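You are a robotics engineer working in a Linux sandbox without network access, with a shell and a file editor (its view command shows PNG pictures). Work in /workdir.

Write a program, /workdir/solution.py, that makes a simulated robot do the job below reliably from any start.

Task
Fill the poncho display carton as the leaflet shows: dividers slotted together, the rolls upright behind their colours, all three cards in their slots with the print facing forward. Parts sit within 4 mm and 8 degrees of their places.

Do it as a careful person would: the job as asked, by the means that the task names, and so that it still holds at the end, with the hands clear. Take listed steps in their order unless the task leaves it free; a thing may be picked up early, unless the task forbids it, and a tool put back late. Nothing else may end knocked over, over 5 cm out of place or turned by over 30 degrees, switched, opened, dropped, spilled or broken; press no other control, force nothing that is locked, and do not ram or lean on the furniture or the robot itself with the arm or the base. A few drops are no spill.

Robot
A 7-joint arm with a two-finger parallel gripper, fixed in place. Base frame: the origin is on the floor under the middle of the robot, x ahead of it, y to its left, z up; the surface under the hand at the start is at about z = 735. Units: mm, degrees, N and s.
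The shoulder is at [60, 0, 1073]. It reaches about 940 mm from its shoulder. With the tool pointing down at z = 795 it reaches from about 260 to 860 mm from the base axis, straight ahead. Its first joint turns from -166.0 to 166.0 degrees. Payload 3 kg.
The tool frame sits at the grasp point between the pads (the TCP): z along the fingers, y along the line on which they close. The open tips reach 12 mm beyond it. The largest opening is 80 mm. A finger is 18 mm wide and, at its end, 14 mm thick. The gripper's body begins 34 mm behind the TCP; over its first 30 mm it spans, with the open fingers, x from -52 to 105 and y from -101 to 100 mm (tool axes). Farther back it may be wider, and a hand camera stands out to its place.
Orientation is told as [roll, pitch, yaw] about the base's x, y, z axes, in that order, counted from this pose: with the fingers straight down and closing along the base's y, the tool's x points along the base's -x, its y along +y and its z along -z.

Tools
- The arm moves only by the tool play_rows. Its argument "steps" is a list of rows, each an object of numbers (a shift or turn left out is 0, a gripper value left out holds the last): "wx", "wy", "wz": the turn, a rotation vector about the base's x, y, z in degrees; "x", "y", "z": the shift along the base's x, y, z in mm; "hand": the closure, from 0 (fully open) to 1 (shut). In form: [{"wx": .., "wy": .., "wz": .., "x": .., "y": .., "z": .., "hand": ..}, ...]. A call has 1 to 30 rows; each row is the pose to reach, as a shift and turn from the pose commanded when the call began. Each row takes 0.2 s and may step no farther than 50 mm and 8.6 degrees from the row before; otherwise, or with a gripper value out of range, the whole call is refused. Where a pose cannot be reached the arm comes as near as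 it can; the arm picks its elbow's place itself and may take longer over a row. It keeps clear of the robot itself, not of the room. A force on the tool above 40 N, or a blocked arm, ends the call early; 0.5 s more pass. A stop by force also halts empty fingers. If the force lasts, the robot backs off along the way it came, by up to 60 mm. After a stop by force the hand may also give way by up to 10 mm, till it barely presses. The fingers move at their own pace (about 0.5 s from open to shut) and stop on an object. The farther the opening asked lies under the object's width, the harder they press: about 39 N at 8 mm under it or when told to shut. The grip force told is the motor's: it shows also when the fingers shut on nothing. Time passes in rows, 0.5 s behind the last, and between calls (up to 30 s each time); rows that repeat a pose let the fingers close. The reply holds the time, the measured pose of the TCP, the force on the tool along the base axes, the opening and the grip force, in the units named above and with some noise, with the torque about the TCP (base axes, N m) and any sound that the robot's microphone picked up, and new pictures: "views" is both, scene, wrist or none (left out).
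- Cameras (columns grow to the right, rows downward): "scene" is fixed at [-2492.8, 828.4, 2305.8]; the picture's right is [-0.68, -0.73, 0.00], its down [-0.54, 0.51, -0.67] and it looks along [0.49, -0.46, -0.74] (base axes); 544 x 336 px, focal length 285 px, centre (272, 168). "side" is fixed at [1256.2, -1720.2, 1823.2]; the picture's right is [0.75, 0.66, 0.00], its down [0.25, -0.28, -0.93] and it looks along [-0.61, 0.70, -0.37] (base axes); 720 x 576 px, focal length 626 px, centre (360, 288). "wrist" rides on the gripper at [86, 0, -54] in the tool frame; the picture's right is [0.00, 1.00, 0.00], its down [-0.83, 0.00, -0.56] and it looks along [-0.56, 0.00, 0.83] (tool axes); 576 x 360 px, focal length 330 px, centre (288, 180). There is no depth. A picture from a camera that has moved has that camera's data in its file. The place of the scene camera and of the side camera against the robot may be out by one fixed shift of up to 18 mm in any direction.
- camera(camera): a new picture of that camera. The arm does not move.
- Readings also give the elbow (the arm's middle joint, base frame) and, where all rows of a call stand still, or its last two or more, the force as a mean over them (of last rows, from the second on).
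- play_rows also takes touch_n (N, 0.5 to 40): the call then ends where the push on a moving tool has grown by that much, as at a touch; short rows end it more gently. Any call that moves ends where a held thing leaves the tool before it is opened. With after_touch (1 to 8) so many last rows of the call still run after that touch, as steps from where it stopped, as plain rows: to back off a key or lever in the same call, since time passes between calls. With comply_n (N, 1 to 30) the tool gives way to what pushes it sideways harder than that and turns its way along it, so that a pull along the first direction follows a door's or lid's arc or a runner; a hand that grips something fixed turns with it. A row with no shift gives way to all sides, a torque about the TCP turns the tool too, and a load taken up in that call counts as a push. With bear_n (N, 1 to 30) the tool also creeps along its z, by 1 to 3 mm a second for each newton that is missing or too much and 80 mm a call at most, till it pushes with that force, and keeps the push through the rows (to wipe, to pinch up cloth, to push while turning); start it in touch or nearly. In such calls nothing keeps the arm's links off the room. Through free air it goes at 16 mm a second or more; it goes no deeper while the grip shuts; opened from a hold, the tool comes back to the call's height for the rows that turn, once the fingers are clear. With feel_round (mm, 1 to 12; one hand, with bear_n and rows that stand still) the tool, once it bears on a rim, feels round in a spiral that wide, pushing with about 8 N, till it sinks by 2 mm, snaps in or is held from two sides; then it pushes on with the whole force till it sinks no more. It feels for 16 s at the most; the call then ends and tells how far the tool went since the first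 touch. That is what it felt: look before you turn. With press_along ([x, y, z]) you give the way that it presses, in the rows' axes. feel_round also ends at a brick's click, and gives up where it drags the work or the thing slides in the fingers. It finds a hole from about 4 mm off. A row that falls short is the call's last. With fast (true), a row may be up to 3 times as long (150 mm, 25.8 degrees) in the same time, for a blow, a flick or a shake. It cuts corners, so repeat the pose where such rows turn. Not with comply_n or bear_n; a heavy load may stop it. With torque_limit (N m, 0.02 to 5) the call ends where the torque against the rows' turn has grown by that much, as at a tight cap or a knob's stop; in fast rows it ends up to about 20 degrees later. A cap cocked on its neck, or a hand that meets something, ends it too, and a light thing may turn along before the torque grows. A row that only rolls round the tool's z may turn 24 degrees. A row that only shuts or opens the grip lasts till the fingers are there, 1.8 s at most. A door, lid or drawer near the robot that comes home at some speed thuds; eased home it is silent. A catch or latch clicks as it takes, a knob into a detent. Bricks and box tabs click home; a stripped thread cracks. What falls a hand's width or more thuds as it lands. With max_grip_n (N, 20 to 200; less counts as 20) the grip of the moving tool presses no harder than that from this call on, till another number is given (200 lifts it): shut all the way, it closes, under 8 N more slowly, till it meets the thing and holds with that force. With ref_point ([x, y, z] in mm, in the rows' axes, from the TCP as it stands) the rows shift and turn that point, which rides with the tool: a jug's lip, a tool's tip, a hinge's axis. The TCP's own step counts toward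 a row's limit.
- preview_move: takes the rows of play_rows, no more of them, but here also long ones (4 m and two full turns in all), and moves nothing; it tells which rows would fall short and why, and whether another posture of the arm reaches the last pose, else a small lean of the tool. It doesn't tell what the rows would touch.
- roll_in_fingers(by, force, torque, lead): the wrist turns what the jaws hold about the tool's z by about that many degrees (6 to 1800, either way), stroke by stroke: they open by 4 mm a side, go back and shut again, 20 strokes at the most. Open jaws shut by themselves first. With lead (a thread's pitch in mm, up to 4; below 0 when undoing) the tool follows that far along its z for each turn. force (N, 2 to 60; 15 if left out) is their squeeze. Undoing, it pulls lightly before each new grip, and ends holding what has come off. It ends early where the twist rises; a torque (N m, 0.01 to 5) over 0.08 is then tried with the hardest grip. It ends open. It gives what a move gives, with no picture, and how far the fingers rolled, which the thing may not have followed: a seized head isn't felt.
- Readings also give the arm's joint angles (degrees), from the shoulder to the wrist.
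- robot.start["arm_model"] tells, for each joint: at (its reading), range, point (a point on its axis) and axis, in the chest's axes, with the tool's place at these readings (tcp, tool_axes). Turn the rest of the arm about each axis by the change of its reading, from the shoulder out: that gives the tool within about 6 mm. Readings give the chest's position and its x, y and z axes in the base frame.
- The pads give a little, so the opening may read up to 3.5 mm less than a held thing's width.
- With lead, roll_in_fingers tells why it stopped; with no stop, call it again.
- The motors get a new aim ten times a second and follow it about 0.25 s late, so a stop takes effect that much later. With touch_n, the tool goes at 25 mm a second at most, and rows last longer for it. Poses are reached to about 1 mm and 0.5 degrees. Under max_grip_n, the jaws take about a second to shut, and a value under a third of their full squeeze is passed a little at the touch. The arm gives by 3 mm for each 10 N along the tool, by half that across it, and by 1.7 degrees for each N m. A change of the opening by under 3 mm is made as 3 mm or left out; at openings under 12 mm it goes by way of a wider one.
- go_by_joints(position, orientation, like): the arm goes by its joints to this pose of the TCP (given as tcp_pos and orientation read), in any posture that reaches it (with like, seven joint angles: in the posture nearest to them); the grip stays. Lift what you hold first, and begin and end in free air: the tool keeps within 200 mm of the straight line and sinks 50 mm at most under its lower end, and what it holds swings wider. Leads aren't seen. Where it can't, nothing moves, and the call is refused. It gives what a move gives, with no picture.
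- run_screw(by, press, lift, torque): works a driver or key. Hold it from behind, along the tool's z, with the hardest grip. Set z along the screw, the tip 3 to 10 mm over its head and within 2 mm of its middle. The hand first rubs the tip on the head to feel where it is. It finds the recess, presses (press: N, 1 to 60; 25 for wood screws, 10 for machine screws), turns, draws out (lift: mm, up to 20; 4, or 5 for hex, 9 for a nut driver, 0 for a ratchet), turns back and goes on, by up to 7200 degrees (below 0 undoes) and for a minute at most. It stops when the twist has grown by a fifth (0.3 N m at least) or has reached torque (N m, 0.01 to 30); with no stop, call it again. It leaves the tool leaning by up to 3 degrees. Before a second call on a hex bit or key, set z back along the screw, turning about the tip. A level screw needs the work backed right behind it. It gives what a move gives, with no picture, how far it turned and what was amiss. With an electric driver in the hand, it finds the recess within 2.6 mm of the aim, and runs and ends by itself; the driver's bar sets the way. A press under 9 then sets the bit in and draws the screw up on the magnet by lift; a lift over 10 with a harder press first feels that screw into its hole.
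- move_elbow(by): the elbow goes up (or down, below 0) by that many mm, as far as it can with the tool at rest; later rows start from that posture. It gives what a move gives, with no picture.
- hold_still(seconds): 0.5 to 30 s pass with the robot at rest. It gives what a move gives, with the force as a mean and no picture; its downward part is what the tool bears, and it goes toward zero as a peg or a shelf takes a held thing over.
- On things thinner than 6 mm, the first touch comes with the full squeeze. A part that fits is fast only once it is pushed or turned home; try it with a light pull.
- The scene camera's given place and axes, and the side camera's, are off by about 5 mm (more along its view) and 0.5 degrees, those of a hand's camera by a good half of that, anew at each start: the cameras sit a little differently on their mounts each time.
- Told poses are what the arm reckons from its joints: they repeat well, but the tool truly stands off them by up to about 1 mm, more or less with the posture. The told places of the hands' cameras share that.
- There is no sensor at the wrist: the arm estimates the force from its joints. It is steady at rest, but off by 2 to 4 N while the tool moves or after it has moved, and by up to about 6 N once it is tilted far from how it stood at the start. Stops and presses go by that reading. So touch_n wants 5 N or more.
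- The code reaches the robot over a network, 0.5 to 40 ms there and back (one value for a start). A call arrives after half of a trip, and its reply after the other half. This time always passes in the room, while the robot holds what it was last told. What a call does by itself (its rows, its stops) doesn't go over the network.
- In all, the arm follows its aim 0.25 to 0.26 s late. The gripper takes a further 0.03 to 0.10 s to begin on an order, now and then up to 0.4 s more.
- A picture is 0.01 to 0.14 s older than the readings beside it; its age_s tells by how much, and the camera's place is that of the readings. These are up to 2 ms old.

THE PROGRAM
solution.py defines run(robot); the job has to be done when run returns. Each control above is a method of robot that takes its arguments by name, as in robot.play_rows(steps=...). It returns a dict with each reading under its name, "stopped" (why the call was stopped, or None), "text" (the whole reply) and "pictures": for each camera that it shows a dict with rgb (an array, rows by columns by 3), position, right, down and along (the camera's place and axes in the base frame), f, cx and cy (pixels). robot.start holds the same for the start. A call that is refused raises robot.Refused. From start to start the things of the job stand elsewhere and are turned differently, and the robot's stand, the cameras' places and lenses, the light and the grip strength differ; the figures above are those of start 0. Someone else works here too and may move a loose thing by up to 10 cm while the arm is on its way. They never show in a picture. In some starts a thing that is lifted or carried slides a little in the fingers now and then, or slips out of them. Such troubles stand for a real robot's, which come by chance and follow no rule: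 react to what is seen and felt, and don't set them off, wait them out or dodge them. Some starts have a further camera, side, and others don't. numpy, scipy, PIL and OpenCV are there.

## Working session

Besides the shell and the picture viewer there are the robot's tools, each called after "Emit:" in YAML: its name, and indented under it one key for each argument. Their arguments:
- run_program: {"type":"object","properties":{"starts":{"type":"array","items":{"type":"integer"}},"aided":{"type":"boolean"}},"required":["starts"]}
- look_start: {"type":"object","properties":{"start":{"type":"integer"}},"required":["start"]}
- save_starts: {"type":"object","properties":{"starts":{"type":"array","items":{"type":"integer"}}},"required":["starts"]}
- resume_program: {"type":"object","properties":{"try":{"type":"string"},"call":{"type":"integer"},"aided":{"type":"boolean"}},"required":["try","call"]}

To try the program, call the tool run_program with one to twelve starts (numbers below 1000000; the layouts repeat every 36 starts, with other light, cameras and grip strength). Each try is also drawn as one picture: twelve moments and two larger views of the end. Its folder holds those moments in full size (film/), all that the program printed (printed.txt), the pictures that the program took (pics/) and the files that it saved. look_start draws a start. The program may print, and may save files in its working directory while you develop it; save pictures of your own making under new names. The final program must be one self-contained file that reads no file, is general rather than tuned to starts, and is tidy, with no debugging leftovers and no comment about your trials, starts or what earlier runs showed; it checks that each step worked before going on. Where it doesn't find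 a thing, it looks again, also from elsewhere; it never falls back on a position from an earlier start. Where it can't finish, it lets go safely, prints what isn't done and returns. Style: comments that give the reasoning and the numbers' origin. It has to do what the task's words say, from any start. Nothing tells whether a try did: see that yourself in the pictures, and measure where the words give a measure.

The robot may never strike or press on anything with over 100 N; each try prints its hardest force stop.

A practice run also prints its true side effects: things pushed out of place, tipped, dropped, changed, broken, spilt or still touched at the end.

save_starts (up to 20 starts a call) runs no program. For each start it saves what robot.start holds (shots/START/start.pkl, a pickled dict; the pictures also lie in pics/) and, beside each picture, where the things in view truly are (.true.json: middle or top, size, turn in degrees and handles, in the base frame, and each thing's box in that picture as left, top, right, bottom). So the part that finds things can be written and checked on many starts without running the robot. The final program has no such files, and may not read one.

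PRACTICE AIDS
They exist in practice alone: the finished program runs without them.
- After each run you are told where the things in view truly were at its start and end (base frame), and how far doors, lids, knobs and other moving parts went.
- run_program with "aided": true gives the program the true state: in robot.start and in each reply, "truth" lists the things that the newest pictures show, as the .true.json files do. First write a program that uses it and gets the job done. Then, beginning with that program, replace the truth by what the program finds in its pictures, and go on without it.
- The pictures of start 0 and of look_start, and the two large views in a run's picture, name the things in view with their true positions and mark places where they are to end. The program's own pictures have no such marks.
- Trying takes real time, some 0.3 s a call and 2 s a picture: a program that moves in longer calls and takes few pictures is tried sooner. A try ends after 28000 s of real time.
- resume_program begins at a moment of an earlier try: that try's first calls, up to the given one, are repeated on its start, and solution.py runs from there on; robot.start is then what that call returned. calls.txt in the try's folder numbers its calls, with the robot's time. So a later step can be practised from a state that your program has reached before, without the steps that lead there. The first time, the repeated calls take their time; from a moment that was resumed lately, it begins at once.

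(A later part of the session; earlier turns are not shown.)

Emit:
run_program:
  starts: [172,173,174,175,176,177,178,179,180,181,182,183]
  aided: true

```text
start 172: the program ran to its end; ended at 763 s after 415 calls; force stops 0; side effects: none; picture: runs/046_start172/film.png
truly, at the start (base frame, mm): long divider middle [95.0, 484.0, 774.0], turned -45.0 degrees; long divider middle [126.0, 515.0, 774.0], turned -45.0 degrees; short divider middle [156.0, 545.0, 774.0], turned -45.0 degrees; short divider middle [187.0, 576.0, 774.0], turned -45.0 degrees; short divider middle [217.0, 606.0, 774.0], turned -45.0 degrees; yellow poncho roll middle [549.0, 48.0, 796.0], turned -36.0 degrees; yellow poncho roll middle [607.0, 222.0, 796.0], turned -51.0 degrees; yellow poncho roll middle [433.0, 164.0, 796.0], turned -70.0 degrees; red poncho roll middle [607.0, 106.0, 796.0], turned -35.0 degrees; red poncho roll middle [665.0, 280.0, 796.0], turned -50.0 degrees; red poncho roll middle [491.0, 222.0, 796.0], turned -69.0 degrees; blue poncho roll middle [665.0, 164.0, 796.0], turned -34.0 degrees; blue poncho roll middle [491.0, 106.0, 796.0], turned -53.0 degrees; blue poncho roll middle [549.0, 280.0, 796.0], turned -68.0 degrees; green poncho roll middle [743.0, 214.0, 796.0], turned 66.0 degrees; green poncho roll middle [549.0, 164.0, 796.0], turned -52.0 degrees
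truly, at the end (base frame, mm): long divider middle [419.0, 416.0, 778.0], turned -45.0 degrees; long divider middle [381.0, 378.0, 778.0], turned -45.0 degrees; short divider middle [363.0, 435.0, 778.0], turned -135.0 degrees; short divider middle [400.0, 397.0, 778.0], turned -135.0 degrees; short divider middle [437.0, 360.0, 778.0], turned -135.0 degrees; yellow poncho roll middle [344.0, 453.0, 800.0], turned -36.0 degrees; yellow poncho roll middle [306.0, 415.0, 800.0], turned -51.0 degrees; yellow poncho roll middle [382.0, 490.0, 800.0], turned -70.0 degrees; red poncho roll middle [381.0, 415.0, 800.0], turned -35.0 degrees; red poncho roll middle [344.0, 378.0, 800.0], turned -50.0 degrees; red poncho roll middle [419.0, 452.0, 800.0], turned -69.0 degrees; blue poncho roll middle [381.0, 341.0, 800.0], turned -34.0 degrees; blue poncho roll middle [456.0, 415.0, 800.0], turned -53.0 degrees; blue poncho roll middle [419.0, 378.0, 800.0], turned -68.0 degrees; green poncho roll middle [418.0, 303.0, 800.0], turned 67.0 degrees; green poncho roll middle [494.0, 377.0, 800.0], turned -52.0 degrees
The carton is filled.

start 173: the program ran to its end; ended at 763 s after 411 calls; force stops 0; side effects: none; picture: runs/046_start173/film.png
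truly, at the start (base frame, mm): long divider middle [95.0, 555.0, 774.0], turned -45.0 degrees; long divider middle [126.0, 585.0, 774.0], turned -45.0 degrees; short divider middle [156.0, 616.0, 774.0], turned -45.0 degrees; short divider middle [187.0, 646.0, 774.0], turned -45.0 degrees; short divider middle [217.0, 677.0, 774.0], turned -45.0 degrees; yellow poncho roll middle [549.0, 119.0, 796.0], turned -36.0 degrees; yellow poncho roll middle [607.0, 293.0, 796.0], turned -51.0 degrees; yellow poncho roll middle [433.0, 235.0, 796.0], turned -70.0 degrees; red poncho roll middle [607.0, 177.0, 796.0], turned -35.0 degrees; red poncho roll middle [665.0, 351.0, 796.0], turned -50.0 degrees; red poncho roll middle [491.0, 293.0, 796.0], turned -69.0 degrees; blue poncho roll middle [665.0, 235.0, 796.0], turned -34.0 degrees; blue poncho roll middle [491.0, 177.0, 796.0], turned -53.0 degrees; blue poncho roll middle [549.0, 351.0, 796.0], turned -68.0 degrees; green poncho roll middle [733.0, 291.0, 796.0], turned 24.0 degrees; green poncho roll middle [549.0, 235.0, 796.0], turned -52.0 degrees
truly, at the end (base frame, mm): long divider middle [418.0, 488.0, 778.0], turned -46.0 degrees; long divider middle [381.0, 451.0, 778.0], turned -45.0 degrees; short divider middle [363.0, 508.0, 778.0], turned -135.0 degrees; short divider middle [399.0, 470.0, 778.0], turned -136.0 degrees; short divider middle [437.0, 433.0, 778.0], turned -135.0 degrees; yellow poncho roll middle [343.0, 527.0, 800.0], turned -36.0 degrees; yellow poncho roll middle [307.0, 489.0, 800.0], turned -51.0 degrees; yellow poncho roll middle [382.0, 564.0, 800.0], turned -71.0 degrees; red poncho roll middle [381.0, 489.0, 800.0], turned -35.0 degrees; red poncho roll middle [343.0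, 451.0, 800.0], turned -51.0 degrees; red poncho roll middle [419.0, 526.0, 800.0], turned -69.0 degrees; blue poncho roll middle [380.0, 413.0, 800.0], turned -34.0 degrees; blue poncho roll middle [456.0, 488.0, 800.0], turned -53.0 degrees; blue poncho roll middle [417.0, 451.0, 800.0], turned -69.0 degrees; green poncho roll middle [417.0, 375.0, 800.0], turned 23.0 degrees; green poncho roll middle [493.0, 450.0, 800.0], turned -53.0 degrees
The carton is filled.

start 174: the program ran to its end; ended at 784 s after 415 calls; force stops 0; side effects: none; picture: runs/046_start174/film.png
truly, at the start (base frame, mm): long divider middle [131.0, 590.0, 774.0], turned -45.0 degrees; long divider middle [161.0, 621.0, 774.0], turned -45.0 degrees; short divider middle [192.0, 651.0, 774.0], turned -45.0 degrees; short divider middle [222.0, 682.0, 774.0], turned -45.0 degrees; short divider middle [252.0, 712.0, 774.0], turned -45.0 degrees; yellow poncho roll middle [584.0, 154.0, 796.0], turned -36.0 degrees; yellow poncho roll middle [642.0, 328.0, 796.0], turned -51.0 degrees; yellow poncho roll middle [468.0, 270.0, 796.0], turned -70.0 degrees; red poncho roll middle [642.0, 212.0, 796.0], turned -35.0 degrees; red poncho roll middle [700.0, 386.0, 796.0], turned -50.0 degrees; red poncho roll middle [526.0, 328.0, 796.0], turned -69.0 degrees; blue poncho roll middle [700.0, 270.0, 796.0], turned -34.0 degrees; blue poncho roll middle [526.0, 212.0, 796.0], turned -53.0 degrees; blue poncho roll middle [584.0, 386.0, 796.0], turned -68.0 degrees; green poncho roll middle [758.0, 328.0, 796.0], turned -33.0 degrees; green poncho roll middle [584.0, 270.0, 796.0], turned -52.0 degrees
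truly, at the end (base frame, mm): long divider middle [453.0, 522.0, 778.0], turned -45.0 degrees; long divider middle [416.0, 484.0, 778.0], turned -45.0 degrees; short divider middle [398.0, 540.0, 778.0], turned -135.0 degrees; short divider middle [435.0, 503.0, 778.0], turned -134.0 degrees; short divider middle [472.0, 466.0, 778.0], turned -134.0 degrees; yellow poncho roll middle [379.0, 559.0, 800.0], turned -36.0 degrees; yellow poncho roll middle [341.0, 521.0, 800.0], turned -51.0 degrees; yellow poncho roll middle [416.0, 597.0, 800.0], turned -70.0 degrees; red poncho roll middle [416.0, 522.0, 800.0], turned -34.0 degrees; red poncho roll middle [379.0, 484.0, 800.0], turned -49.0 degrees; red poncho roll middle [453.0, 559.0, 800.0], turned -69.0 degrees; blue poncho roll middle [417.0, 447.0, 800.0], turned -34.0 degrees; blue poncho roll middle [491.0, 521.0, 800.0], turned -53.0 degrees; blue poncho roll middle [455.0, 484.0, 800.0], turned -68.0 degrees; green poncho roll middle [455.0, 409.0, 800.0], turned -32.0 degrees; green poncho roll middle [528.0, 486.0, 800.0], turned -52.0 degrees
The carton is filled.

start 175: the program ran to its end; ended at 763 s after 411 calls; force stops 0; side effects: none; picture: runs/046_start175/film.png
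truly, at the start (base frame, mm): long divider middle [60.0, 520.0, 774.0], turned -45.0 degrees; long divider middle [91.0, 550.0, 774.0], turned -45.0 degrees; short divider middle [121.0, 581.0, 774.0], turned -45.0 degrees; short divider middle [151.0, 611.0, 774.0], turned -45.0 degrees; short divider middle [182.0, 641.0, 774.0], turned -45.0 degrees; yellow poncho roll middle [513.0, 83.0, 796.0], turned -36.0 degrees; yellow poncho roll middle [571.0, 257.0, 796.0], turned -51.0 degrees; yellow poncho roll middle [397.0, 199.0, 796.0], turned -70.0 degrees; red poncho roll middle [571.0, 141.0, 796.0], turned -35.0 degrees; red poncho roll middle [629.0, 315.0, 796.0], turned -50.0 degrees; red poncho roll middle [455.0, 257.0, 796.0], turned -69.0 degrees; blue poncho roll middle [629.0, 199.0, 796.0], turned -34.0 degrees; blue poncho roll middle [455.0, 141.0, 796.0], turned -53.0 degrees; blue poncho roll middle [513.0, 315.0, 796.0], turned -68.0 degrees; green poncho roll middle [697.0, 241.0, 796.0], turned 159.0 degrees; green poncho roll middle [513.0, 199.0, 796.0], turned -52.0 degrees
truly, at the end (base frame, mm): long divider middle [383.0, 451.0, 778.0], turned -45.0 degrees; long divider middle [346.0, 413.0, 778.0], turned -45.0 degrees; short divider middle [327.0, 469.0, 778.0], turned -135.0 degrees; short divider middle [364.0, 432.0, 778.0], turned -135.0 degrees; short divider middle [402.0, 395.0, 778.0], turned -135.0 degrees; yellow poncho roll middle [307.0, 488.0, 800.0], turned -36.0 degrees; yellow poncho roll middle [270.0, 451.0, 800.0], turned -51.0 degrees; yellow poncho roll middle [346.0, 526.0, 800.0], turned -70.0 degrees; red poncho roll middle [344.0, 452.0, 800.0], turned -35.0 degrees; red poncho roll middle [307.0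, 414.0, 800.0], turned -50.0 degrees; red poncho roll middle [383.0, 489.0, 800.0], turned -69.0 degrees; blue poncho roll middle [345.0, 376.0, 800.0], turned -34.0 degrees; blue poncho roll middle [420.0, 452.0, 800.0], turned -53.0 degrees; blue poncho roll middle [383.0, 414.0, 800.0], turned -68.0 degrees; green poncho roll middle [383.0, 339.0, 800.0], turned 159.0 degrees; green poncho roll middle [458.0, 414.0, 800.0], turned -52.0 degrees
The carton is filled.

start 176: the program ran to its end; ended at 791 s after 421 calls; force stops 0; side effects: none; picture: runs/046_start176/film.png
truly, at the start (base frame, mm): long divider middle [460.0, 225.0, 774.0], turned -90.0 degrees; long divider middle [503.0, 225.0, 774.0], turned -90.0 degrees; short divider middle [546.0, 225.0, 774.0], turned -90.0 degrees; short divider middle [589.0, 225.0, 774.0], turned -90.0 degrees; short divider middle [632.0, 225.0, 774.0], turned -90.0 degrees; yellow poncho roll middle [472.0, -404.0, 796.0], turned -81.0 degrees; yellow poncho roll middle [636.0, -322.0, 796.0], turned -96.0 degrees; yellow poncho roll middle [472.0, -240.0, 796.0], turned -115.0 degrees; red poncho roll middle [554.0, -404.0, 796.0], turned -80.0 degrees; red poncho roll middle [718.0, -322.0, 796.0], turned -95.0 degrees; red poncho roll middle [554.0, -240.0, 796.0], turned -114.0 degrees; blue poncho roll middle [636.0, -404.0, 796.0], turned -79.0 degrees; blue poncho roll middle [472.0, -322.0, 796.0], turned -98.0 degrees; blue poncho roll middle [636.0, -240.0, 796.0], turned -113.0 degrees; green poncho roll middle [718.0, -404.0, 796.0], turned -78.0 degrees; green poncho roll middle [554.0, -322.0, 796.0], turned -97.0 degrees
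truly, at the end (base frame, mm): long divider middle [642.0, -51.0, 778.0], turned -90.0 degrees; long divider middle [589.0, -51.0, 778.0], turned -90.0 degrees; short divider middle [616.0, 2.0, 778.0], turned 180.0 degrees; short divider middle [616.0, -51.0, 778.0], turned 180.0 degrees; short divider middle [616.0, -103.0, 778.0], turned 180.0 degrees; yellow poncho roll middle [617.0, 29.0, 800.0], turned -80.0 degrees; yellow poncho roll middle [563.0, 28.0, 800.0], turned -96.0 degrees; yellow poncho roll middle [670.0, 28.0, 800.0], turned -115.0 degrees; red poncho roll middle [616.0, -24.0, 800.0], turned -79.0 degrees; red poncho roll middle [563.0, -25.0, 800.0], turned -96.0 degrees; red poncho roll middle [668.0, -25.0, 800.0], turned -114.0 degrees; blue poncho roll middle [562.0, -77.0, 800.0], turned -79.0 degrees; blue poncho roll middle [668.0, -78.0, 800.0], turned -98.0 degrees; blue poncho roll middle [616.0, -77.0, 800.0], turned -113.0 degrees; green poncho roll middle [563.0, -130.0, 800.0], turned -78.0 degrees; green poncho roll middle [668.0, -131.0, 800.0], turned -97.0 degrees
The carton is filled.

start 177: the program ran to its end; ended at 1114 s after 557 calls; force stops 0; side effects: none; picture: runs/046_start177/film.png
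truly, at the start (base frame, mm): long divider middle [131.0, 590.0, 774.0], turned -45.0 degrees; long divider middle [161.0, 621.0, 774.0], turned -45.0 degrees; short divider middle [192.0, 651.0, 774.0], turned -45.0 degrees; short divider middle [222.0, 682.0, 774.0], turned -45.0 degrees; short divider middle [252.0, 712.0, 774.0], turned -45.0 degrees; yellow poncho roll middle [601.0, 153.0, 796.0], turned 143.0 degrees; yellow poncho roll middle [639.0, 315.0, 796.0], turned 84.0 degrees; yellow poncho roll middle [473.0, 261.0, 796.0], turned -45.0 degrees; red poncho roll middle [642.0, 212.0, 796.0], turned -35.0 degrees; red poncho roll middle [697.0, 370.0, 796.0], turned -153.0 degrees; red poncho roll middle [526.0, 328.0, 796.0], turned -69.0 degrees; blue poncho roll middle [702.0, 254.0, 796.0], turned 66.0 degrees; blue poncho roll middle [539.0, 212.0, 796.0], turned 46.0 degrees; blue poncho roll middle [584.0, 386.0, 796.0], turned -68.0 degrees; green poncho roll middle [758.0, 328.0, 796.0], turned -33.0 degrees; green poncho roll middle [584.0, 270.0, 796.0], turned -52.0 degrees
truly, at the end (base frame, mm): long divider middle [453.0, 522.0, 778.0], turned -45.0 degrees; long divider middle [416.0, 485.0, 778.0], turned -45.0 degrees; short divider middle [397.0, 541.0, 778.0], turned -136.0 degrees; short divider middle [435.0, 504.0, 778.0], turned -135.0 degrees; short divider middle [472.0, 466.0, 778.0], turned -135.0 degrees; yellow poncho roll middle [380.0, 559.0, 800.0], turned 143.0 degrees; yellow poncho roll middle [342.0, 523.0, 800.0], turned 83.0 degrees; yellow poncho roll middle [417.0, 597.0, 800.0], turned -45.0 degrees; red poncho roll middle [416.0, 523.0, 800.0], turned -34.0 degrees; red poncho roll middle [379.0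, 484.0, 800.0], turned -153.0 degrees; red poncho roll middle [455.0, 558.0, 800.0], turned -69.0 degrees; blue poncho roll middle [416.0, 447.0, 800.0], turned 46.0 degrees; blue poncho roll middle [492.0, 522.0, 800.0], turned 46.0 degrees; blue poncho roll middle [454.0, 484.0, 800.0], turned -68.0 degrees; green poncho roll middle [453.0, 409.0, 800.0], turned -34.0 degrees; green poncho roll middle [529.0, 484.0, 800.0], turned -52.0 degrees
The carton is filled.

start 178: the program ran to its end; ended at 883 s after 477 calls; force stops 0; side effects: none; picture: runs/046_start178/film.png
truly, at the start (base frame, mm): long divider middle [460.0, 225.0, 774.0], turned -90.0 degrees; long divider middle [503.0, 225.0, 774.0], turned -90.0 degrees; short divider middle [546.0, 225.0, 774.0], turned -90.0 degrees; short divider middle [589.0, 225.0, 774.0], turned -90.0 degrees; short divider middle [632.0, 225.0, 774.0], turned -90.0 degrees; yellow poncho roll middle [472.0, -404.0, 796.0], turned -81.0 degrees; yellow poncho roll middle [636.0, -322.0, 796.0], turned -96.0 degrees; yellow poncho roll middle [472.0, -240.0, 796.0], turned -115.0 degrees; red poncho roll middle [554.0, -404.0, 796.0], turned -80.0 degrees; red poncho roll middle [718.0, -322.0, 796.0], turned -95.0 degrees; red poncho roll middle [559.0, -223.0, 796.0], turned -16.0 degrees; blue poncho roll middle [639.0, -390.0, 796.0], turned -82.0 degrees; blue poncho roll middle [472.0, -322.0, 796.0], turned -98.0 degrees; blue poncho roll middle [636.0, -240.0, 796.0], turned -113.0 degrees; green poncho roll middle [718.0, -404.0, 796.0], turned -78.0 degrees; green poncho roll middle [554.0, -322.0, 796.0], turned -97.0 degrees
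truly, at the end (base frame, mm): long divider middle [644.0, -52.0, 778.0], turned -90.0 degrees; long divider middle [591.0, -52.0, 778.0], turned -90.0 degrees; short divider middle [618.0, 1.0, 778.0], turned 180.0 degrees; short divider middle [616.0, -51.0, 778.0], turned 180.0 degrees; yellow poncho roll middle [617.0, 27.0, 800.0], turned -81.0 degrees; yellow poncho roll middle [564.0, 27.0, 800.0], turned -96.0 degrees; yellow poncho roll middle [671.0, 28.0, 800.0], turned -115.0 degrees; red poncho roll middle [617.0, -25.0, 800.0], turned -80.0 degrees; red poncho roll middle [564.0, -26.0, 800.0], turned -95.0 degrees; red poncho roll middle [670.0, -26.0, 800.0], turned -16.0 degrees; blue poncho roll middle [564.0, -79.0, 800.0], turned -82.0 degrees; blue poncho roll middle [670.0, -78.0, 800.0], turned -98.0 degrees; blue poncho roll middle [617.0, -79.0, 800.0], turned -113.0 degrees; green poncho roll middle [564.0, -132.0, 800.0], turned -78.0 degrees; green poncho roll middle [669.0, -132.0, 800.0], turned -97.0 degrees; green poncho roll middle [618.0, -132.0, 800.0], turned -112.0 degrees
The carton is filled.

start 179: the program ran to its end; ended at 757 s after 409 calls; force stops 0; side effects: none; picture: runs/046_start179/film.png
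truly, at the start (base frame, mm): long divider middle [25.0, 626.0, 774.0], turned -45.0 degrees; long divider middle [55.0, 656.0, 774.0], turned -45.0 degrees; short divider middle [86.0, 687.0, 774.0], turned -45.0 degrees; short divider middle [116.0, 717.0, 774.0], turned -45.0 degrees; short divider middle [146.0, 747.0, 774.0], turned -45.0 degrees; yellow poncho roll middle [478.0, 189.0, 796.0], turned -36.0 degrees; yellow poncho roll middle [536.0, 363.0, 796.0], turned -51.0 degrees; yellow poncho roll middle [362.0, 305.0, 796.0], turned -70.0 degrees; red poncho roll middle [536.0, 247.0, 796.0], turned -35.0 degrees; red poncho roll middle [589.0, 405.0, 796.0], turned -35.0 degrees; red poncho roll middle [420.0, 363.0, 796.0], turned -69.0 degrees; blue poncho roll middle [594.0, 305.0, 796.0], turned -34.0 degrees; blue poncho roll middle [420.0, 247.0, 796.0], turned -53.0 degrees; blue poncho roll middle [478.0, 421.0, 796.0], turned -68.0 degrees; green poncho roll middle [652.0, 363.0, 796.0], turned -33.0 degrees; green poncho roll middle [478.0, 305.0, 796.0], turned -52.0 degrees
truly, at the end (base frame, mm): long divider middle [348.0, 558.0, 778.0], turned -45.0 degrees; long divider middle [310.0, 520.0, 778.0], turned -45.0 degrees; short divider middle [292.0, 576.0, 778.0], turned -135.0 degrees; short divider middle [329.0, 539.0, 778.0], turned -135.0 degrees; short divider middle [366.0, 502.0, 778.0], turned -135.0 degrees; yellow poncho roll middle [273.0, 596.0, 800.0], turned -35.0 degrees; yellow poncho roll middle [235.0, 558.0, 800.0], turned -36.0 degrees; yellow poncho roll middle [310.0, 632.0, 800.0], turned -70.0 degrees; red poncho roll middle [310.0, 558.0, 800.0], turned -34.0 degrees; red poncho roll middle [273.0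, 520.0, 800.0], turned -35.0 degrees; red poncho roll middle [348.0, 596.0, 800.0], turned -69.0 degrees; blue poncho roll middle [310.0, 483.0, 800.0], turned -34.0 degrees; blue poncho roll middle [386.0, 559.0, 800.0], turned -53.0 degrees; blue poncho roll middle [348.0, 521.0, 800.0], turned -68.0 degrees; green poncho roll middle [348.0, 446.0, 800.0], turned -33.0 degrees; green poncho roll middle [423.0, 521.0, 800.0], turned -52.0 degrees
The carton is filled.

start 180: the program ran to its end; ended at 946 s after 477 calls; force stops 1, the hardest at 40 N; side effects: none; picture: runs/046_start180/film.png
truly, at the start (base frame, mm): long divider middle [95.0, 555.0, 774.0], turned -45.0 degrees; long divider middle [126.0, 585.0, 774.0], turned -45.0 degrees; short divider middle [156.0, 616.0, 774.0], turned -45.0 degrees; short divider middle [187.0, 646.0, 774.0], turned -45.0 degrees; short divider middle [217.0, 677.0, 774.0], turned -45.0 degrees; yellow poncho roll middle [549.0, 119.0, 796.0], turned -36.0 degrees; yellow poncho roll middle [611.0, 281.0, 796.0], turned 66.0 degrees; yellow poncho roll middle [433.0, 235.0, 796.0], turned -70.0 degrees; red poncho roll middle [607.0, 177.0, 796.0], turned -35.0 degrees; red poncho roll middle [665.0, 351.0, 796.0], turned -50.0 degrees; red poncho roll middle [491.0, 293.0, 796.0], turned -69.0 degrees; blue poncho roll middle [665.0, 235.0, 796.0], turned -34.0 degrees; blue poncho roll middle [491.0, 177.0, 796.0], turned -53.0 degrees; blue poncho roll middle [549.0, 351.0, 796.0], turned -68.0 degrees; green poncho roll middle [722.0, 282.0, 796.0], turned 55.0 degrees; green poncho roll middle [549.0, 235.0, 796.0], turned -52.0 degrees
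truly, at the end (base frame, mm): long divider middle [419.0, 488.0, 778.0], turned -45.0 degrees; long divider middle [382.0, 451.0, 778.0], turned -45.0 degrees; short divider middle [363.0, 507.0, 778.0], turned -135.0 degrees; short divider middle [400.0, 470.0, 778.0], turned -135.0 degrees; short divider middle [438.0, 432.0, 778.0], turned -135.0 degrees; yellow poncho roll middle [344.0, 525.0, 800.0], turned -36.0 degrees; yellow poncho roll middle [306.0, 488.0, 800.0], turned 65.0 degrees; yellow poncho roll middle [382.0, 562.0, 800.0], turned -70.0 degrees; red poncho roll middle [381.0, 489.0, 800.0], turned -35.0 degrees; red poncho roll middle [345.0, 451.0, 800.0], turned -50.0 degrees; red poncho roll middle [420.0, 524.0, 800.0], turned -69.0 degrees; blue poncho roll middle [382.0, 413.0, 800.0], turned -34.0 degrees; blue poncho roll middle [457.0, 488.0, 800.0], turned -53.0 degrees; blue poncho roll middle [419.0, 451.0, 800.0], turned -68.0 degrees; green poncho roll middle [419.0, 375.0, 800.0], turned 56.0 degrees; green poncho roll middle [494.0, 451.0, 800.0], turned -52.0 degrees
The carton is filled.

start 181: the program ran to its end; ended at 780 s after 415 calls; force stops 0; side effects: none; picture: runs/046_start181/film.png
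truly, at the start (base frame, mm): long divider middle [95.0, 555.0, 774.0], turned -45.0 degrees; long divider middle [126.0, 585.0, 774.0], turned -45.0 degrees; short divider middle [156.0, 616.0, 774.0], turned -45.0 degrees; short divider middle [187.0, 646.0, 774.0], turned -45.0 degrees; short divider middle [217.0, 677.0, 774.0], turned -45.0 degrees; yellow poncho roll middle [549.0, 119.0, 796.0], turned -36.0 degrees; yellow poncho roll middle [607.0, 293.0, 796.0], turned -51.0 degrees; yellow poncho roll middle [433.0, 235.0, 796.0], turned -70.0 degrees; red poncho roll middle [613.0, 161.0, 796.0], turned 86.0 degrees; red poncho roll middle [665.0, 351.0, 796.0], turned -50.0 degrees; red poncho roll middle [491.0, 293.0, 796.0], turned -69.0 degrees; blue poncho roll middle [665.0, 235.0, 796.0], turned -34.0 degrees; blue poncho roll middle [491.0, 177.0, 796.0], turned -53.0 degrees; blue poncho roll middle [549.0, 351.0, 796.0], turned -68.0 degrees; green poncho roll middle [740.0, 286.0, 796.0], turned -80.0 degrees; green poncho roll middle [549.0, 235.0, 796.0], turned -52.0 degrees
truly, at the end (base frame, mm): long divider middle [419.0, 486.0, 778.0], turned -46.0 degrees; long divider middle [381.0, 449.0, 778.0], turned -46.0 degrees; short divider middle [363.0, 505.0, 778.0], turned -136.0 degrees; short divider middle [400.0, 467.0, 778.0], turned -136.0 degrees; short divider middle [437.0, 430.0, 778.0], turned -135.0 degrees; yellow poncho roll middle [344.0, 524.0, 800.0], turned -36.0 degrees; yellow poncho roll middle [307.0, 487.0, 800.0], turned -51.0 degrees; yellow poncho roll middle [382.0, 561.0, 800.0], turned -71.0 degrees; red poncho roll middle [382.0, 487.0, 800.0], turned 86.0 degrees; red poncho roll middle [343.0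, 449.0, 800.0], turned -51.0 degrees; red poncho roll middle [420.0, 523.0, 800.0], turned -69.0 degrees; blue poncho roll middle [381.0, 412.0, 800.0], turned -34.0 degrees; blue poncho roll middle [456.0, 486.0, 800.0], turned -53.0 degrees; blue poncho roll middle [418.0, 448.0, 800.0], turned -68.0 degrees; green poncho roll middle [418.0, 375.0, 800.0], turned -81.0 degrees; green poncho roll middle [493.0, 448.0, 800.0], turned -53.0 degrees
The carton is filled.

start 182: the program ran to its end; ended at 808 s after 436 calls; force stops 0; side effects: none; picture: runs/046_start182/film.png
truly, at the start (base frame, mm): long divider middle [131.0, 590.0, 774.0], turned -45.0 degrees; long divider middle [161.0, 621.0, 774.0], turned -45.0 degrees; short divider middle [192.0, 651.0, 774.0], turned -45.0 degrees; short divider middle [222.0, 682.0, 774.0], turned -45.0 degrees; short divider middle [252.0, 712.0, 774.0], turned -45.0 degrees; yellow poncho roll middle [584.0, 154.0, 796.0], turned -36.0 degrees; yellow poncho roll middle [642.0, 328.0, 796.0], turned -51.0 degrees; yellow poncho roll middle [468.0, 270.0, 796.0], turned -70.0 degrees; red poncho roll middle [642.0, 212.0, 796.0], turned -35.0 degrees; red poncho roll middle [700.0, 386.0, 796.0], turned -50.0 degrees; red poncho roll middle [526.0, 328.0, 796.0], turned -69.0 degrees; blue poncho roll middle [700.0, 270.0, 796.0], turned -34.0 degrees; blue poncho roll middle [526.0, 212.0, 796.0], turned -53.0 degrees; blue poncho roll middle [584.0, 386.0, 796.0], turned -68.0 degrees; green poncho roll middle [745.0, 327.0, 796.0], turned -38.0 degrees; green poncho roll middle [584.0, 270.0, 796.0], turned -52.0 degrees
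truly, at the end (base frame, mm): long divider middle [454.0, 522.0, 778.0], turned -46.0 degrees; long divider middle [416.0, 485.0, 778.0], turned -46.0 degrees; short divider middle [398.0, 541.0, 778.0], turned -136.0 degrees; short divider middle [436.0, 503.0, 778.0], turned -136.0 degrees; short divider middle [472.0, 466.0, 778.0], turned -135.0 degrees; yellow poncho roll middle [381.0, 560.0, 800.0], turned -36.0 degrees; yellow poncho roll middle [342.0, 524.0, 800.0], turned -52.0 degrees; yellow poncho roll middle [417.0, 597.0, 800.0], turned -71.0 degrees; red poncho roll middle [417.0, 523.0, 800.0], turned -35.0 degrees; red poncho roll middle [379.0, 484.0, 800.0], turned -51.0 degrees; red poncho roll middle [455.0, 559.0, 800.0], turned -70.0 degrees; blue poncho roll middle [416.0, 448.0, 800.0], turned -35.0 degrees; blue poncho roll middle [492.0, 522.0, 800.0], turned -54.0 degrees; blue poncho roll middle [454.0, 484.0, 800.0], turned -68.0 degrees; green poncho roll middle [453.0, 409.0, 800.0], turned -38.0 degrees; green poncho roll middle [529.0, 484.0, 800.0], turned -61.0 degrees
The carton is filled.

start 183: the program ran to its end; ended at 805 s after 425 calls; force stops 0; side effects: none; picture: runs/046_start183/film.png
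truly, at the start (base frame, mm): long divider middle [131.0, 590.0, 774.0], turned -45.0 degrees; long divider middle [161.0, 621.0, 774.0], turned -45.0 degrees; short divider middle [192.0, 651.0, 774.0], turned -45.0 degrees; short divider middle [222.0, 682.0, 774.0], turned -45.0 degrees; short divider middle [252.0, 712.0, 774.0], turned -45.0 degrees; yellow poncho roll middle [589.0, 163.0, 796.0], turned -40.0 degrees; yellow poncho roll middle [652.0, 321.0, 796.0], turned -15.0 degrees; yellow poncho roll middle [468.0, 270.0, 796.0], turned -70.0 degrees; red poncho roll middle [642.0, 212.0, 796.0], turned -35.0 degrees; red poncho roll middle [700.0, 386.0, 796.0], turned -50.0 degrees; red poncho roll middle [526.0, 328.0, 796.0], turned -69.0 degrees; blue poncho roll middle [700.0, 270.0, 796.0], turned -34.0 degrees; blue poncho roll middle [526.0, 212.0, 796.0], turned -53.0 degrees; blue poncho roll middle [576.0, 397.0, 796.0], turned 99.0 degrees; green poncho roll middle [758.0, 328.0, 796.0], turned -33.0 degrees; green poncho roll middle [584.0, 270.0, 796.0], turned -52.0 degrees
truly, at the end (base frame, mm): long divider middle [455.0, 523.0, 778.0], turned -45.0 degrees; long divider middle [418.0, 485.0, 778.0], turned -45.0 degrees; short divider middle [399.0, 541.0, 778.0], turned -135.0 degrees; short divider middle [436.0, 504.0, 778.0], turned -135.0 degrees; short divider middle [474.0, 467.0, 778.0], turned -135.0 degrees; yellow poncho roll middle [381.0, 560.0, 800.0], turned -40.0 degrees; yellow poncho roll middle [343.0, 524.0, 800.0], turned -15.0 degrees; yellow poncho roll middle [418.0, 598.0, 800.0], turned -70.0 degrees; red poncho roll middle [417.0, 523.0, 800.0], turned -35.0 degrees; red poncho roll middle [381.0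, 486.0, 800.0], turned -50.0 degrees; red poncho roll middle [455.0, 560.0, 800.0], turned -69.0 degrees; blue poncho roll middle [418.0, 449.0, 800.0], turned -34.0 degrees; blue poncho roll middle [493.0, 523.0, 800.0], turned -53.0 degrees; blue poncho roll middle [455.0, 486.0, 800.0], turned 99.0 degrees; green poncho roll middle [455.0, 411.0, 800.0], turned -34.0 degrees; green poncho roll middle [530.0, 486.0, 800.0], turned -52.0 degrees
The carton is filled.
```

```bash
cd /workdir && cp dev/snap/final_v17.py solution.py && cmp solution.py runs/041_start212/solution.py && echo SAME && wc -l solution.py && ls runs | tail -30
```

```text
SAME
1924 solution.py
039_start169
040_start169
041_start212
041_start213
041_start214
041_start215
041_start216
041_start217
041_start218
041_start219
041_start220
041_start221
041_start222
041_start223
042_start217
043_start217
044_start217
045_start217
046_start172
046_start173
046_start174
046_start175
046_start176
046_start177
046_start178
046_start179
046_start180
046_start181
046_start182
046_start183
```

```bash
cd /workdir && for s in 177 180; do echo "== $s"; cat runs/046_start$s/printed.txt | tail -8; wc -l runs/046_start$s/log.txt runs/046_start$s/calls.txt; done; grep -n -i -E "slip|lost|fall|rescue|stop|push|mend" runs/046_start180/log.txt | head -60
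```

```text
== 177
The carton is filled.
  681 runs/046_start177/log.txt
  557 runs/046_start177/calls.txt
 1238 total
== 180
The carton is filled.
  581 runs/046_start180/log.txt
  477 runs/046_start180/calls.txt
 1058 total
55:45 t=110.2 fit_sheets/fit_sheet/insert_sheet/enter_slot {'touch_n': 9} p=[26.83 -0.42 39.98] F=[0.3, -1.3, -0.4] w=3.1 g=42.7 q3=3.0 STOP: stopped in row 11 touch
82:67 t=156.8 fit_sheets/fit_sheet/insert_sheet/enter_slot {'touch_n': 9} p=[-25.8   -1.03  39.78] F=[-0.2, -1.1, 1.3] w=3.1 g=42.5 q3=7.3 STOP: stopped in row 11 touch
97:79 t=180.8 fit_sheets/fit_sheet/take_sheet/grasp/set_jaws {'max_grip_n': 40} p=[-69.76 275.35  36.08] F=[0.1, -0.4, -0.2] w=3.9 g=0.1 q3=2.4 STOP: stopped in row 1: the force on the tool passed its limit at 40 N (the readings are from after the stop); the commanded pose is now the measured one
140:113 t=243.7 ts/restand/find_fallen_sheet/spot_sheet/views_round/go/swing  p=[-119.99  249.4   280.08] F=[-0.8, -0.8, -0.7] w=79.8 g=0.1 q3=-7.7
141:114 t=244.7 sheets/restand/find_fallen_sheet/spot_sheet/views_round/look  p=[-120.06  249.61  280.08] F=[-0.8, -0.8, -0.7] w=79.8 g=0.1 q3=-7.7 PIC 22
142:115 t=246.9 ts/restand/find_fallen_sheet/spot_sheet/views_round/go/swing  p=[-183.04  139.15  280.68] F=[0.2, -0.5, -0.6] w=79.8 g=0.0 q3=-0.4
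143:116 t=247.8 sheets/restand/find_fallen_sheet/spot_sheet/views_round/look  p=[-182.83  139.36  280.68] F=[0.3, -0.5, -0.7] w=79.8 g=0.0 q3=-0.4 PIC 23
144:117 t=250.3 ts/restand/find_fallen_sheet/spot_sheet/views_round/go/swing  p=[-35.4  139.13 309.58] F=[-0.6, -1.1, -1.1] w=79.8 g=0.0 q3=17.3
145:118 t=251.2 sheets/restand/find_fallen_sheet/spot_sheet/views_round/look  p=[-35.47 139.34 309.48] F=[-0.6, -1.1, -1.2] w=79.8 g=0.1 q3=17.3 PIC 24
146:119 t=254.4 ts/restand/find_fallen_sheet/spot_sheet/views_round/go/swing  p=[-55.45  11.48 280.28] F=[0.4, 0.7, -1.3] w=79.8 g=0.0 q3=4.8
147:120 t=255.3 sheets/restand/find_fallen_sheet/spot_sheet/views_round/look  p=[-55.31  11.48 280.18] F=[0.2, 0.8, -1.2] w=79.8 g=0.0 q3=4.8 PIC 25
148:121 t=257.9 ts/restand/find_fallen_sheet/spot_sheet/views_round/go/swing  p=[ 72.79 139.92 280.18] F=[0.2, -0.7, 0.2] w=79.8 g=0.0 q3=3.6
149:122 t=258.8 sheets/restand/find_fallen_sheet/spot_sheet/views_round/look  p=[ 72.57 139.85 280.18] F=[0.2, -0.9, 0.2] w=79.8 g=0.1 q3=3.6 PIC 26
151:123 t=284.6 ts/restand/find_fallen_sheet/spot_sheet/views_round/go/swing  p=[-134.42  387.01  280.58] F=[0.5, -0.2, -0.5] w=79.8 g=0.1 q3=-12.9
152:124 t=285.5 sheets/restand/find_fallen_sheet/spot_sheet/views_round/look  p=[-134.35  386.94  280.48] F=[0.5, -0.3, -0.6] w=79.8 g=0.0 q3=-12.9 PIC 27
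153:125 t=287.6 ts/restand/find_fallen_sheet/spot_sheet/views_round/go/swing  p=[-197.19  276.05  280.68] F=[-0.9, -0.1, 0.2] w=79.8 g=0.0 q3=-7.7
154:126 t=288.5 sheets/restand/find_fallen_sheet/spot_sheet/views_round/look  p=[-197.26  276.12  280.28] F=[-0.8, -0.1, 0.2] w=79.8 g=0.1 q3=-7.7 PIC 28
155:127 t=291.1 ts/restand/find_fallen_sheet/spot_sheet/views_round/go/swing  p=[-50.11 276.31 309.28] F=[-0.3, -1.5, -0.9] w=79.8 g=0.1 q3=24.3
156:128 t=292.0 sheets/restand/find_fallen_sheet/spot_sheet/views_round/look  p=[-50.25 276.46 309.28] F=[-0.3, -1.4, -0.9] w=79.8 g=0.0 q3=24.3 PIC 29
157:129 t=295.1 ts/restand/find_fallen_sheet/spot_sheet/views_round/go/swing  p=[-69.46 149.23 280.58] F=[-0.5, -0.2, -0.8] w=79.8 g=0.1 q3=-4.7
158:130 t=296.0 sheets/restand/find_fallen_sheet/spot_sheet/views_round/look  p=[-69.6  148.94 280.38] F=[-0.4, -0.5, -0.7] w=79.8 g=0.0 q3=-4.7 PIC 30
159:131 t=298.7 ts/restand/find_fallen_sheet/spot_sheet/views_round/go/swing  p=[ 57.65 276.25 280.48] F=[-0.1, -0.5, -0.4] w=79.8 g=0.1 q3=3.3
160:132 t=299.6 sheets/restand/find_fallen_sheet/spot_sheet/views_round/look  p=[ 57.58 276.18 280.58] F=[-0.1, -0.5, -0.4] w=79.8 g=0.0 q3=3.3 PIC 31
185:151 t=375.1 fit_sheets/fit_sheet/insert_sheet/enter_slot {'touch_n': 9} p=[-0.45 52.61 39.78] F=[-0.4, -0.4, 2.5] w=3.1 g=42.9 q3=8.1 STOP: stopped in row 11 touch
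212:173 t=418.6 fit_sheets/fit_sheet/insert_sheet/enter_slot {'touch_n': 9} p=[-0.39  0.1  39.58] F=[-0.7, -1.7, 2.0] w=3.1 g=43.5 q3=7.0 STOP: stopped in row 11 touch
239:195 t=462.5 fit_sheets/fit_sheet/insert_sheet/enter_slot {'touch_n': 9} p=[ -0.1  -53.19  38.68] F=[0.3, -1.0, 2.3] w=3.1 g=42.8 q3=-0.1 STOP: stopped in row 11 touch
258:211 t=489.1 fit_rolls/fit_roll {'touch_n': 9} p=[53.47 78.88 82.18] F=[-0.2, -1.1, 1.4] w=45.4 g=25.5 q3=13.2 STOP: stopped in row 14 touch
277:227 t=517.8 fit_rolls/fit_roll {'touch_n': 9} p=[ 0.41 79.58 81.98] F=[0.0, -0.8, 2.2] w=44.8 g=25.2 q3=18.7 STOP: stopped in row 14 touch
296:243 t=545.3 fit_rolls/fit_roll {'touch_n': 9} p=[-53.2   80.09  81.98] F=[-0.3, -0.4, 2.7] w=45.6 g=26.1 q3=7.2 STOP: stopped in row 14 touch
315:259 t=572.0 fit_rolls/fit_roll {'touch_n': 9} p=[53.55 26.36 82.58] F=[0.4, -1.1, 2.3] w=45.6 g=26.4 q3=9.7 STOP: stopped in row 14 touch
334:275 t=600.2 fit_rolls/fit_roll {'touch_n': 9} p=[ 0.61 27.16 81.98] F=[0.3, -0.8, 2.7] w=44.8 g=25.9 q3=12.8 STOP: stopped in row 14 touch
353:291 t=625.9 fit_rolls/fit_roll {'touch_n': 9} p=[-52.55  27.01  81.88] F=[0.6, -0.4, 2.7] w=45.4 g=25.5 q3=4.9 STOP: stopped in row 14 touch
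372:307 t=654.5 fit_rolls/fit_roll {'touch_n': 9} p=[ 53.58 -26.32  81.48] F=[0.5, -1.2, 1.6] w=45.1 g=25.7 q3=12.6 STOP: stopped in row 14 touch
391:323 t=680.9 fit_rolls/fit_roll {'touch_n': 9} p=[  0.8  -26.45  81.48] F=[0.2, -0.1, 1.8] w=45.6 g=26.1 q3=2.5 STOP: stopped in row 14 touch
410:339 t=707.8 fit_rolls/fit_roll {'touch_n': 9} p=[-52.76 -26.36  81.78] F=[0.3, 0.0, 0.6] w=44.8 g=26.0 q3=2.7 STOP: stopped in row 14 touch
429:355 t=734.2 fit_rolls/fit_roll {'touch_n': 9} p=[ 53.55 -79.31  81.98] F=[-0.4, -1.2, 2.6] w=45.1 g=25.1 q3=1.0 STOP: stopped in row 14 touch
448:371 t=760.8 fit_rolls/fit_roll {'touch_n': 9} p=[  0.57 -79.59  81.28] F=[-0.1, -1.2, 1.5] w=45.6 g=26.1 q3=0.5 STOP: stopped in row 14 touch
467:387 t=787.0 fit_rolls/fit_roll {'touch_n': 9} p=[-52.87 -79.96  81.58] F=[0.1, -1.0, 1.6] w=44.8 g=25.4 q3=0.3 STOP: stopped in row 14 touch
498:411 t=828.3 fit_sheets/fit_sheet/insert_sheet/enter_slot {'touch_n': 9} p=[ 84.45  -0.91 131.78] F=[-0.4, -1.5, 2.1] w=3.1 g=42.7 q3=7.5 STOP: stopped in row 4: touch
523:432 t=864.9 fit_sheets/fit_sheet/insert_sheet/enter_slot {'touch_n': 8} p=[-83.42 -60.82 126.98] F=[0.4, -1.1, 3.3] w=2.2 g=42.8 q3=4.7 STOP: stopped in row 13 touch
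535:441 t=883.6 fit_sheets/fit_sheet/press_home {'touch_n': 7} p=[-83.79 -54.95 111.78] F=[0.9, -0.9, 3.1] w=0.0 g=21.5 q3=1.5 STOP: stopped in row 14 touch
568:468 t=934.8 fit_sheets/fit_sheet/press_home {'touch_n': 7} p=[-82.96  54.73 111.68] F=[0.0, -0.9, 2.3] w=0.0 g=21.9 q3=12.8 STOP: stopped in row 14 touch
```

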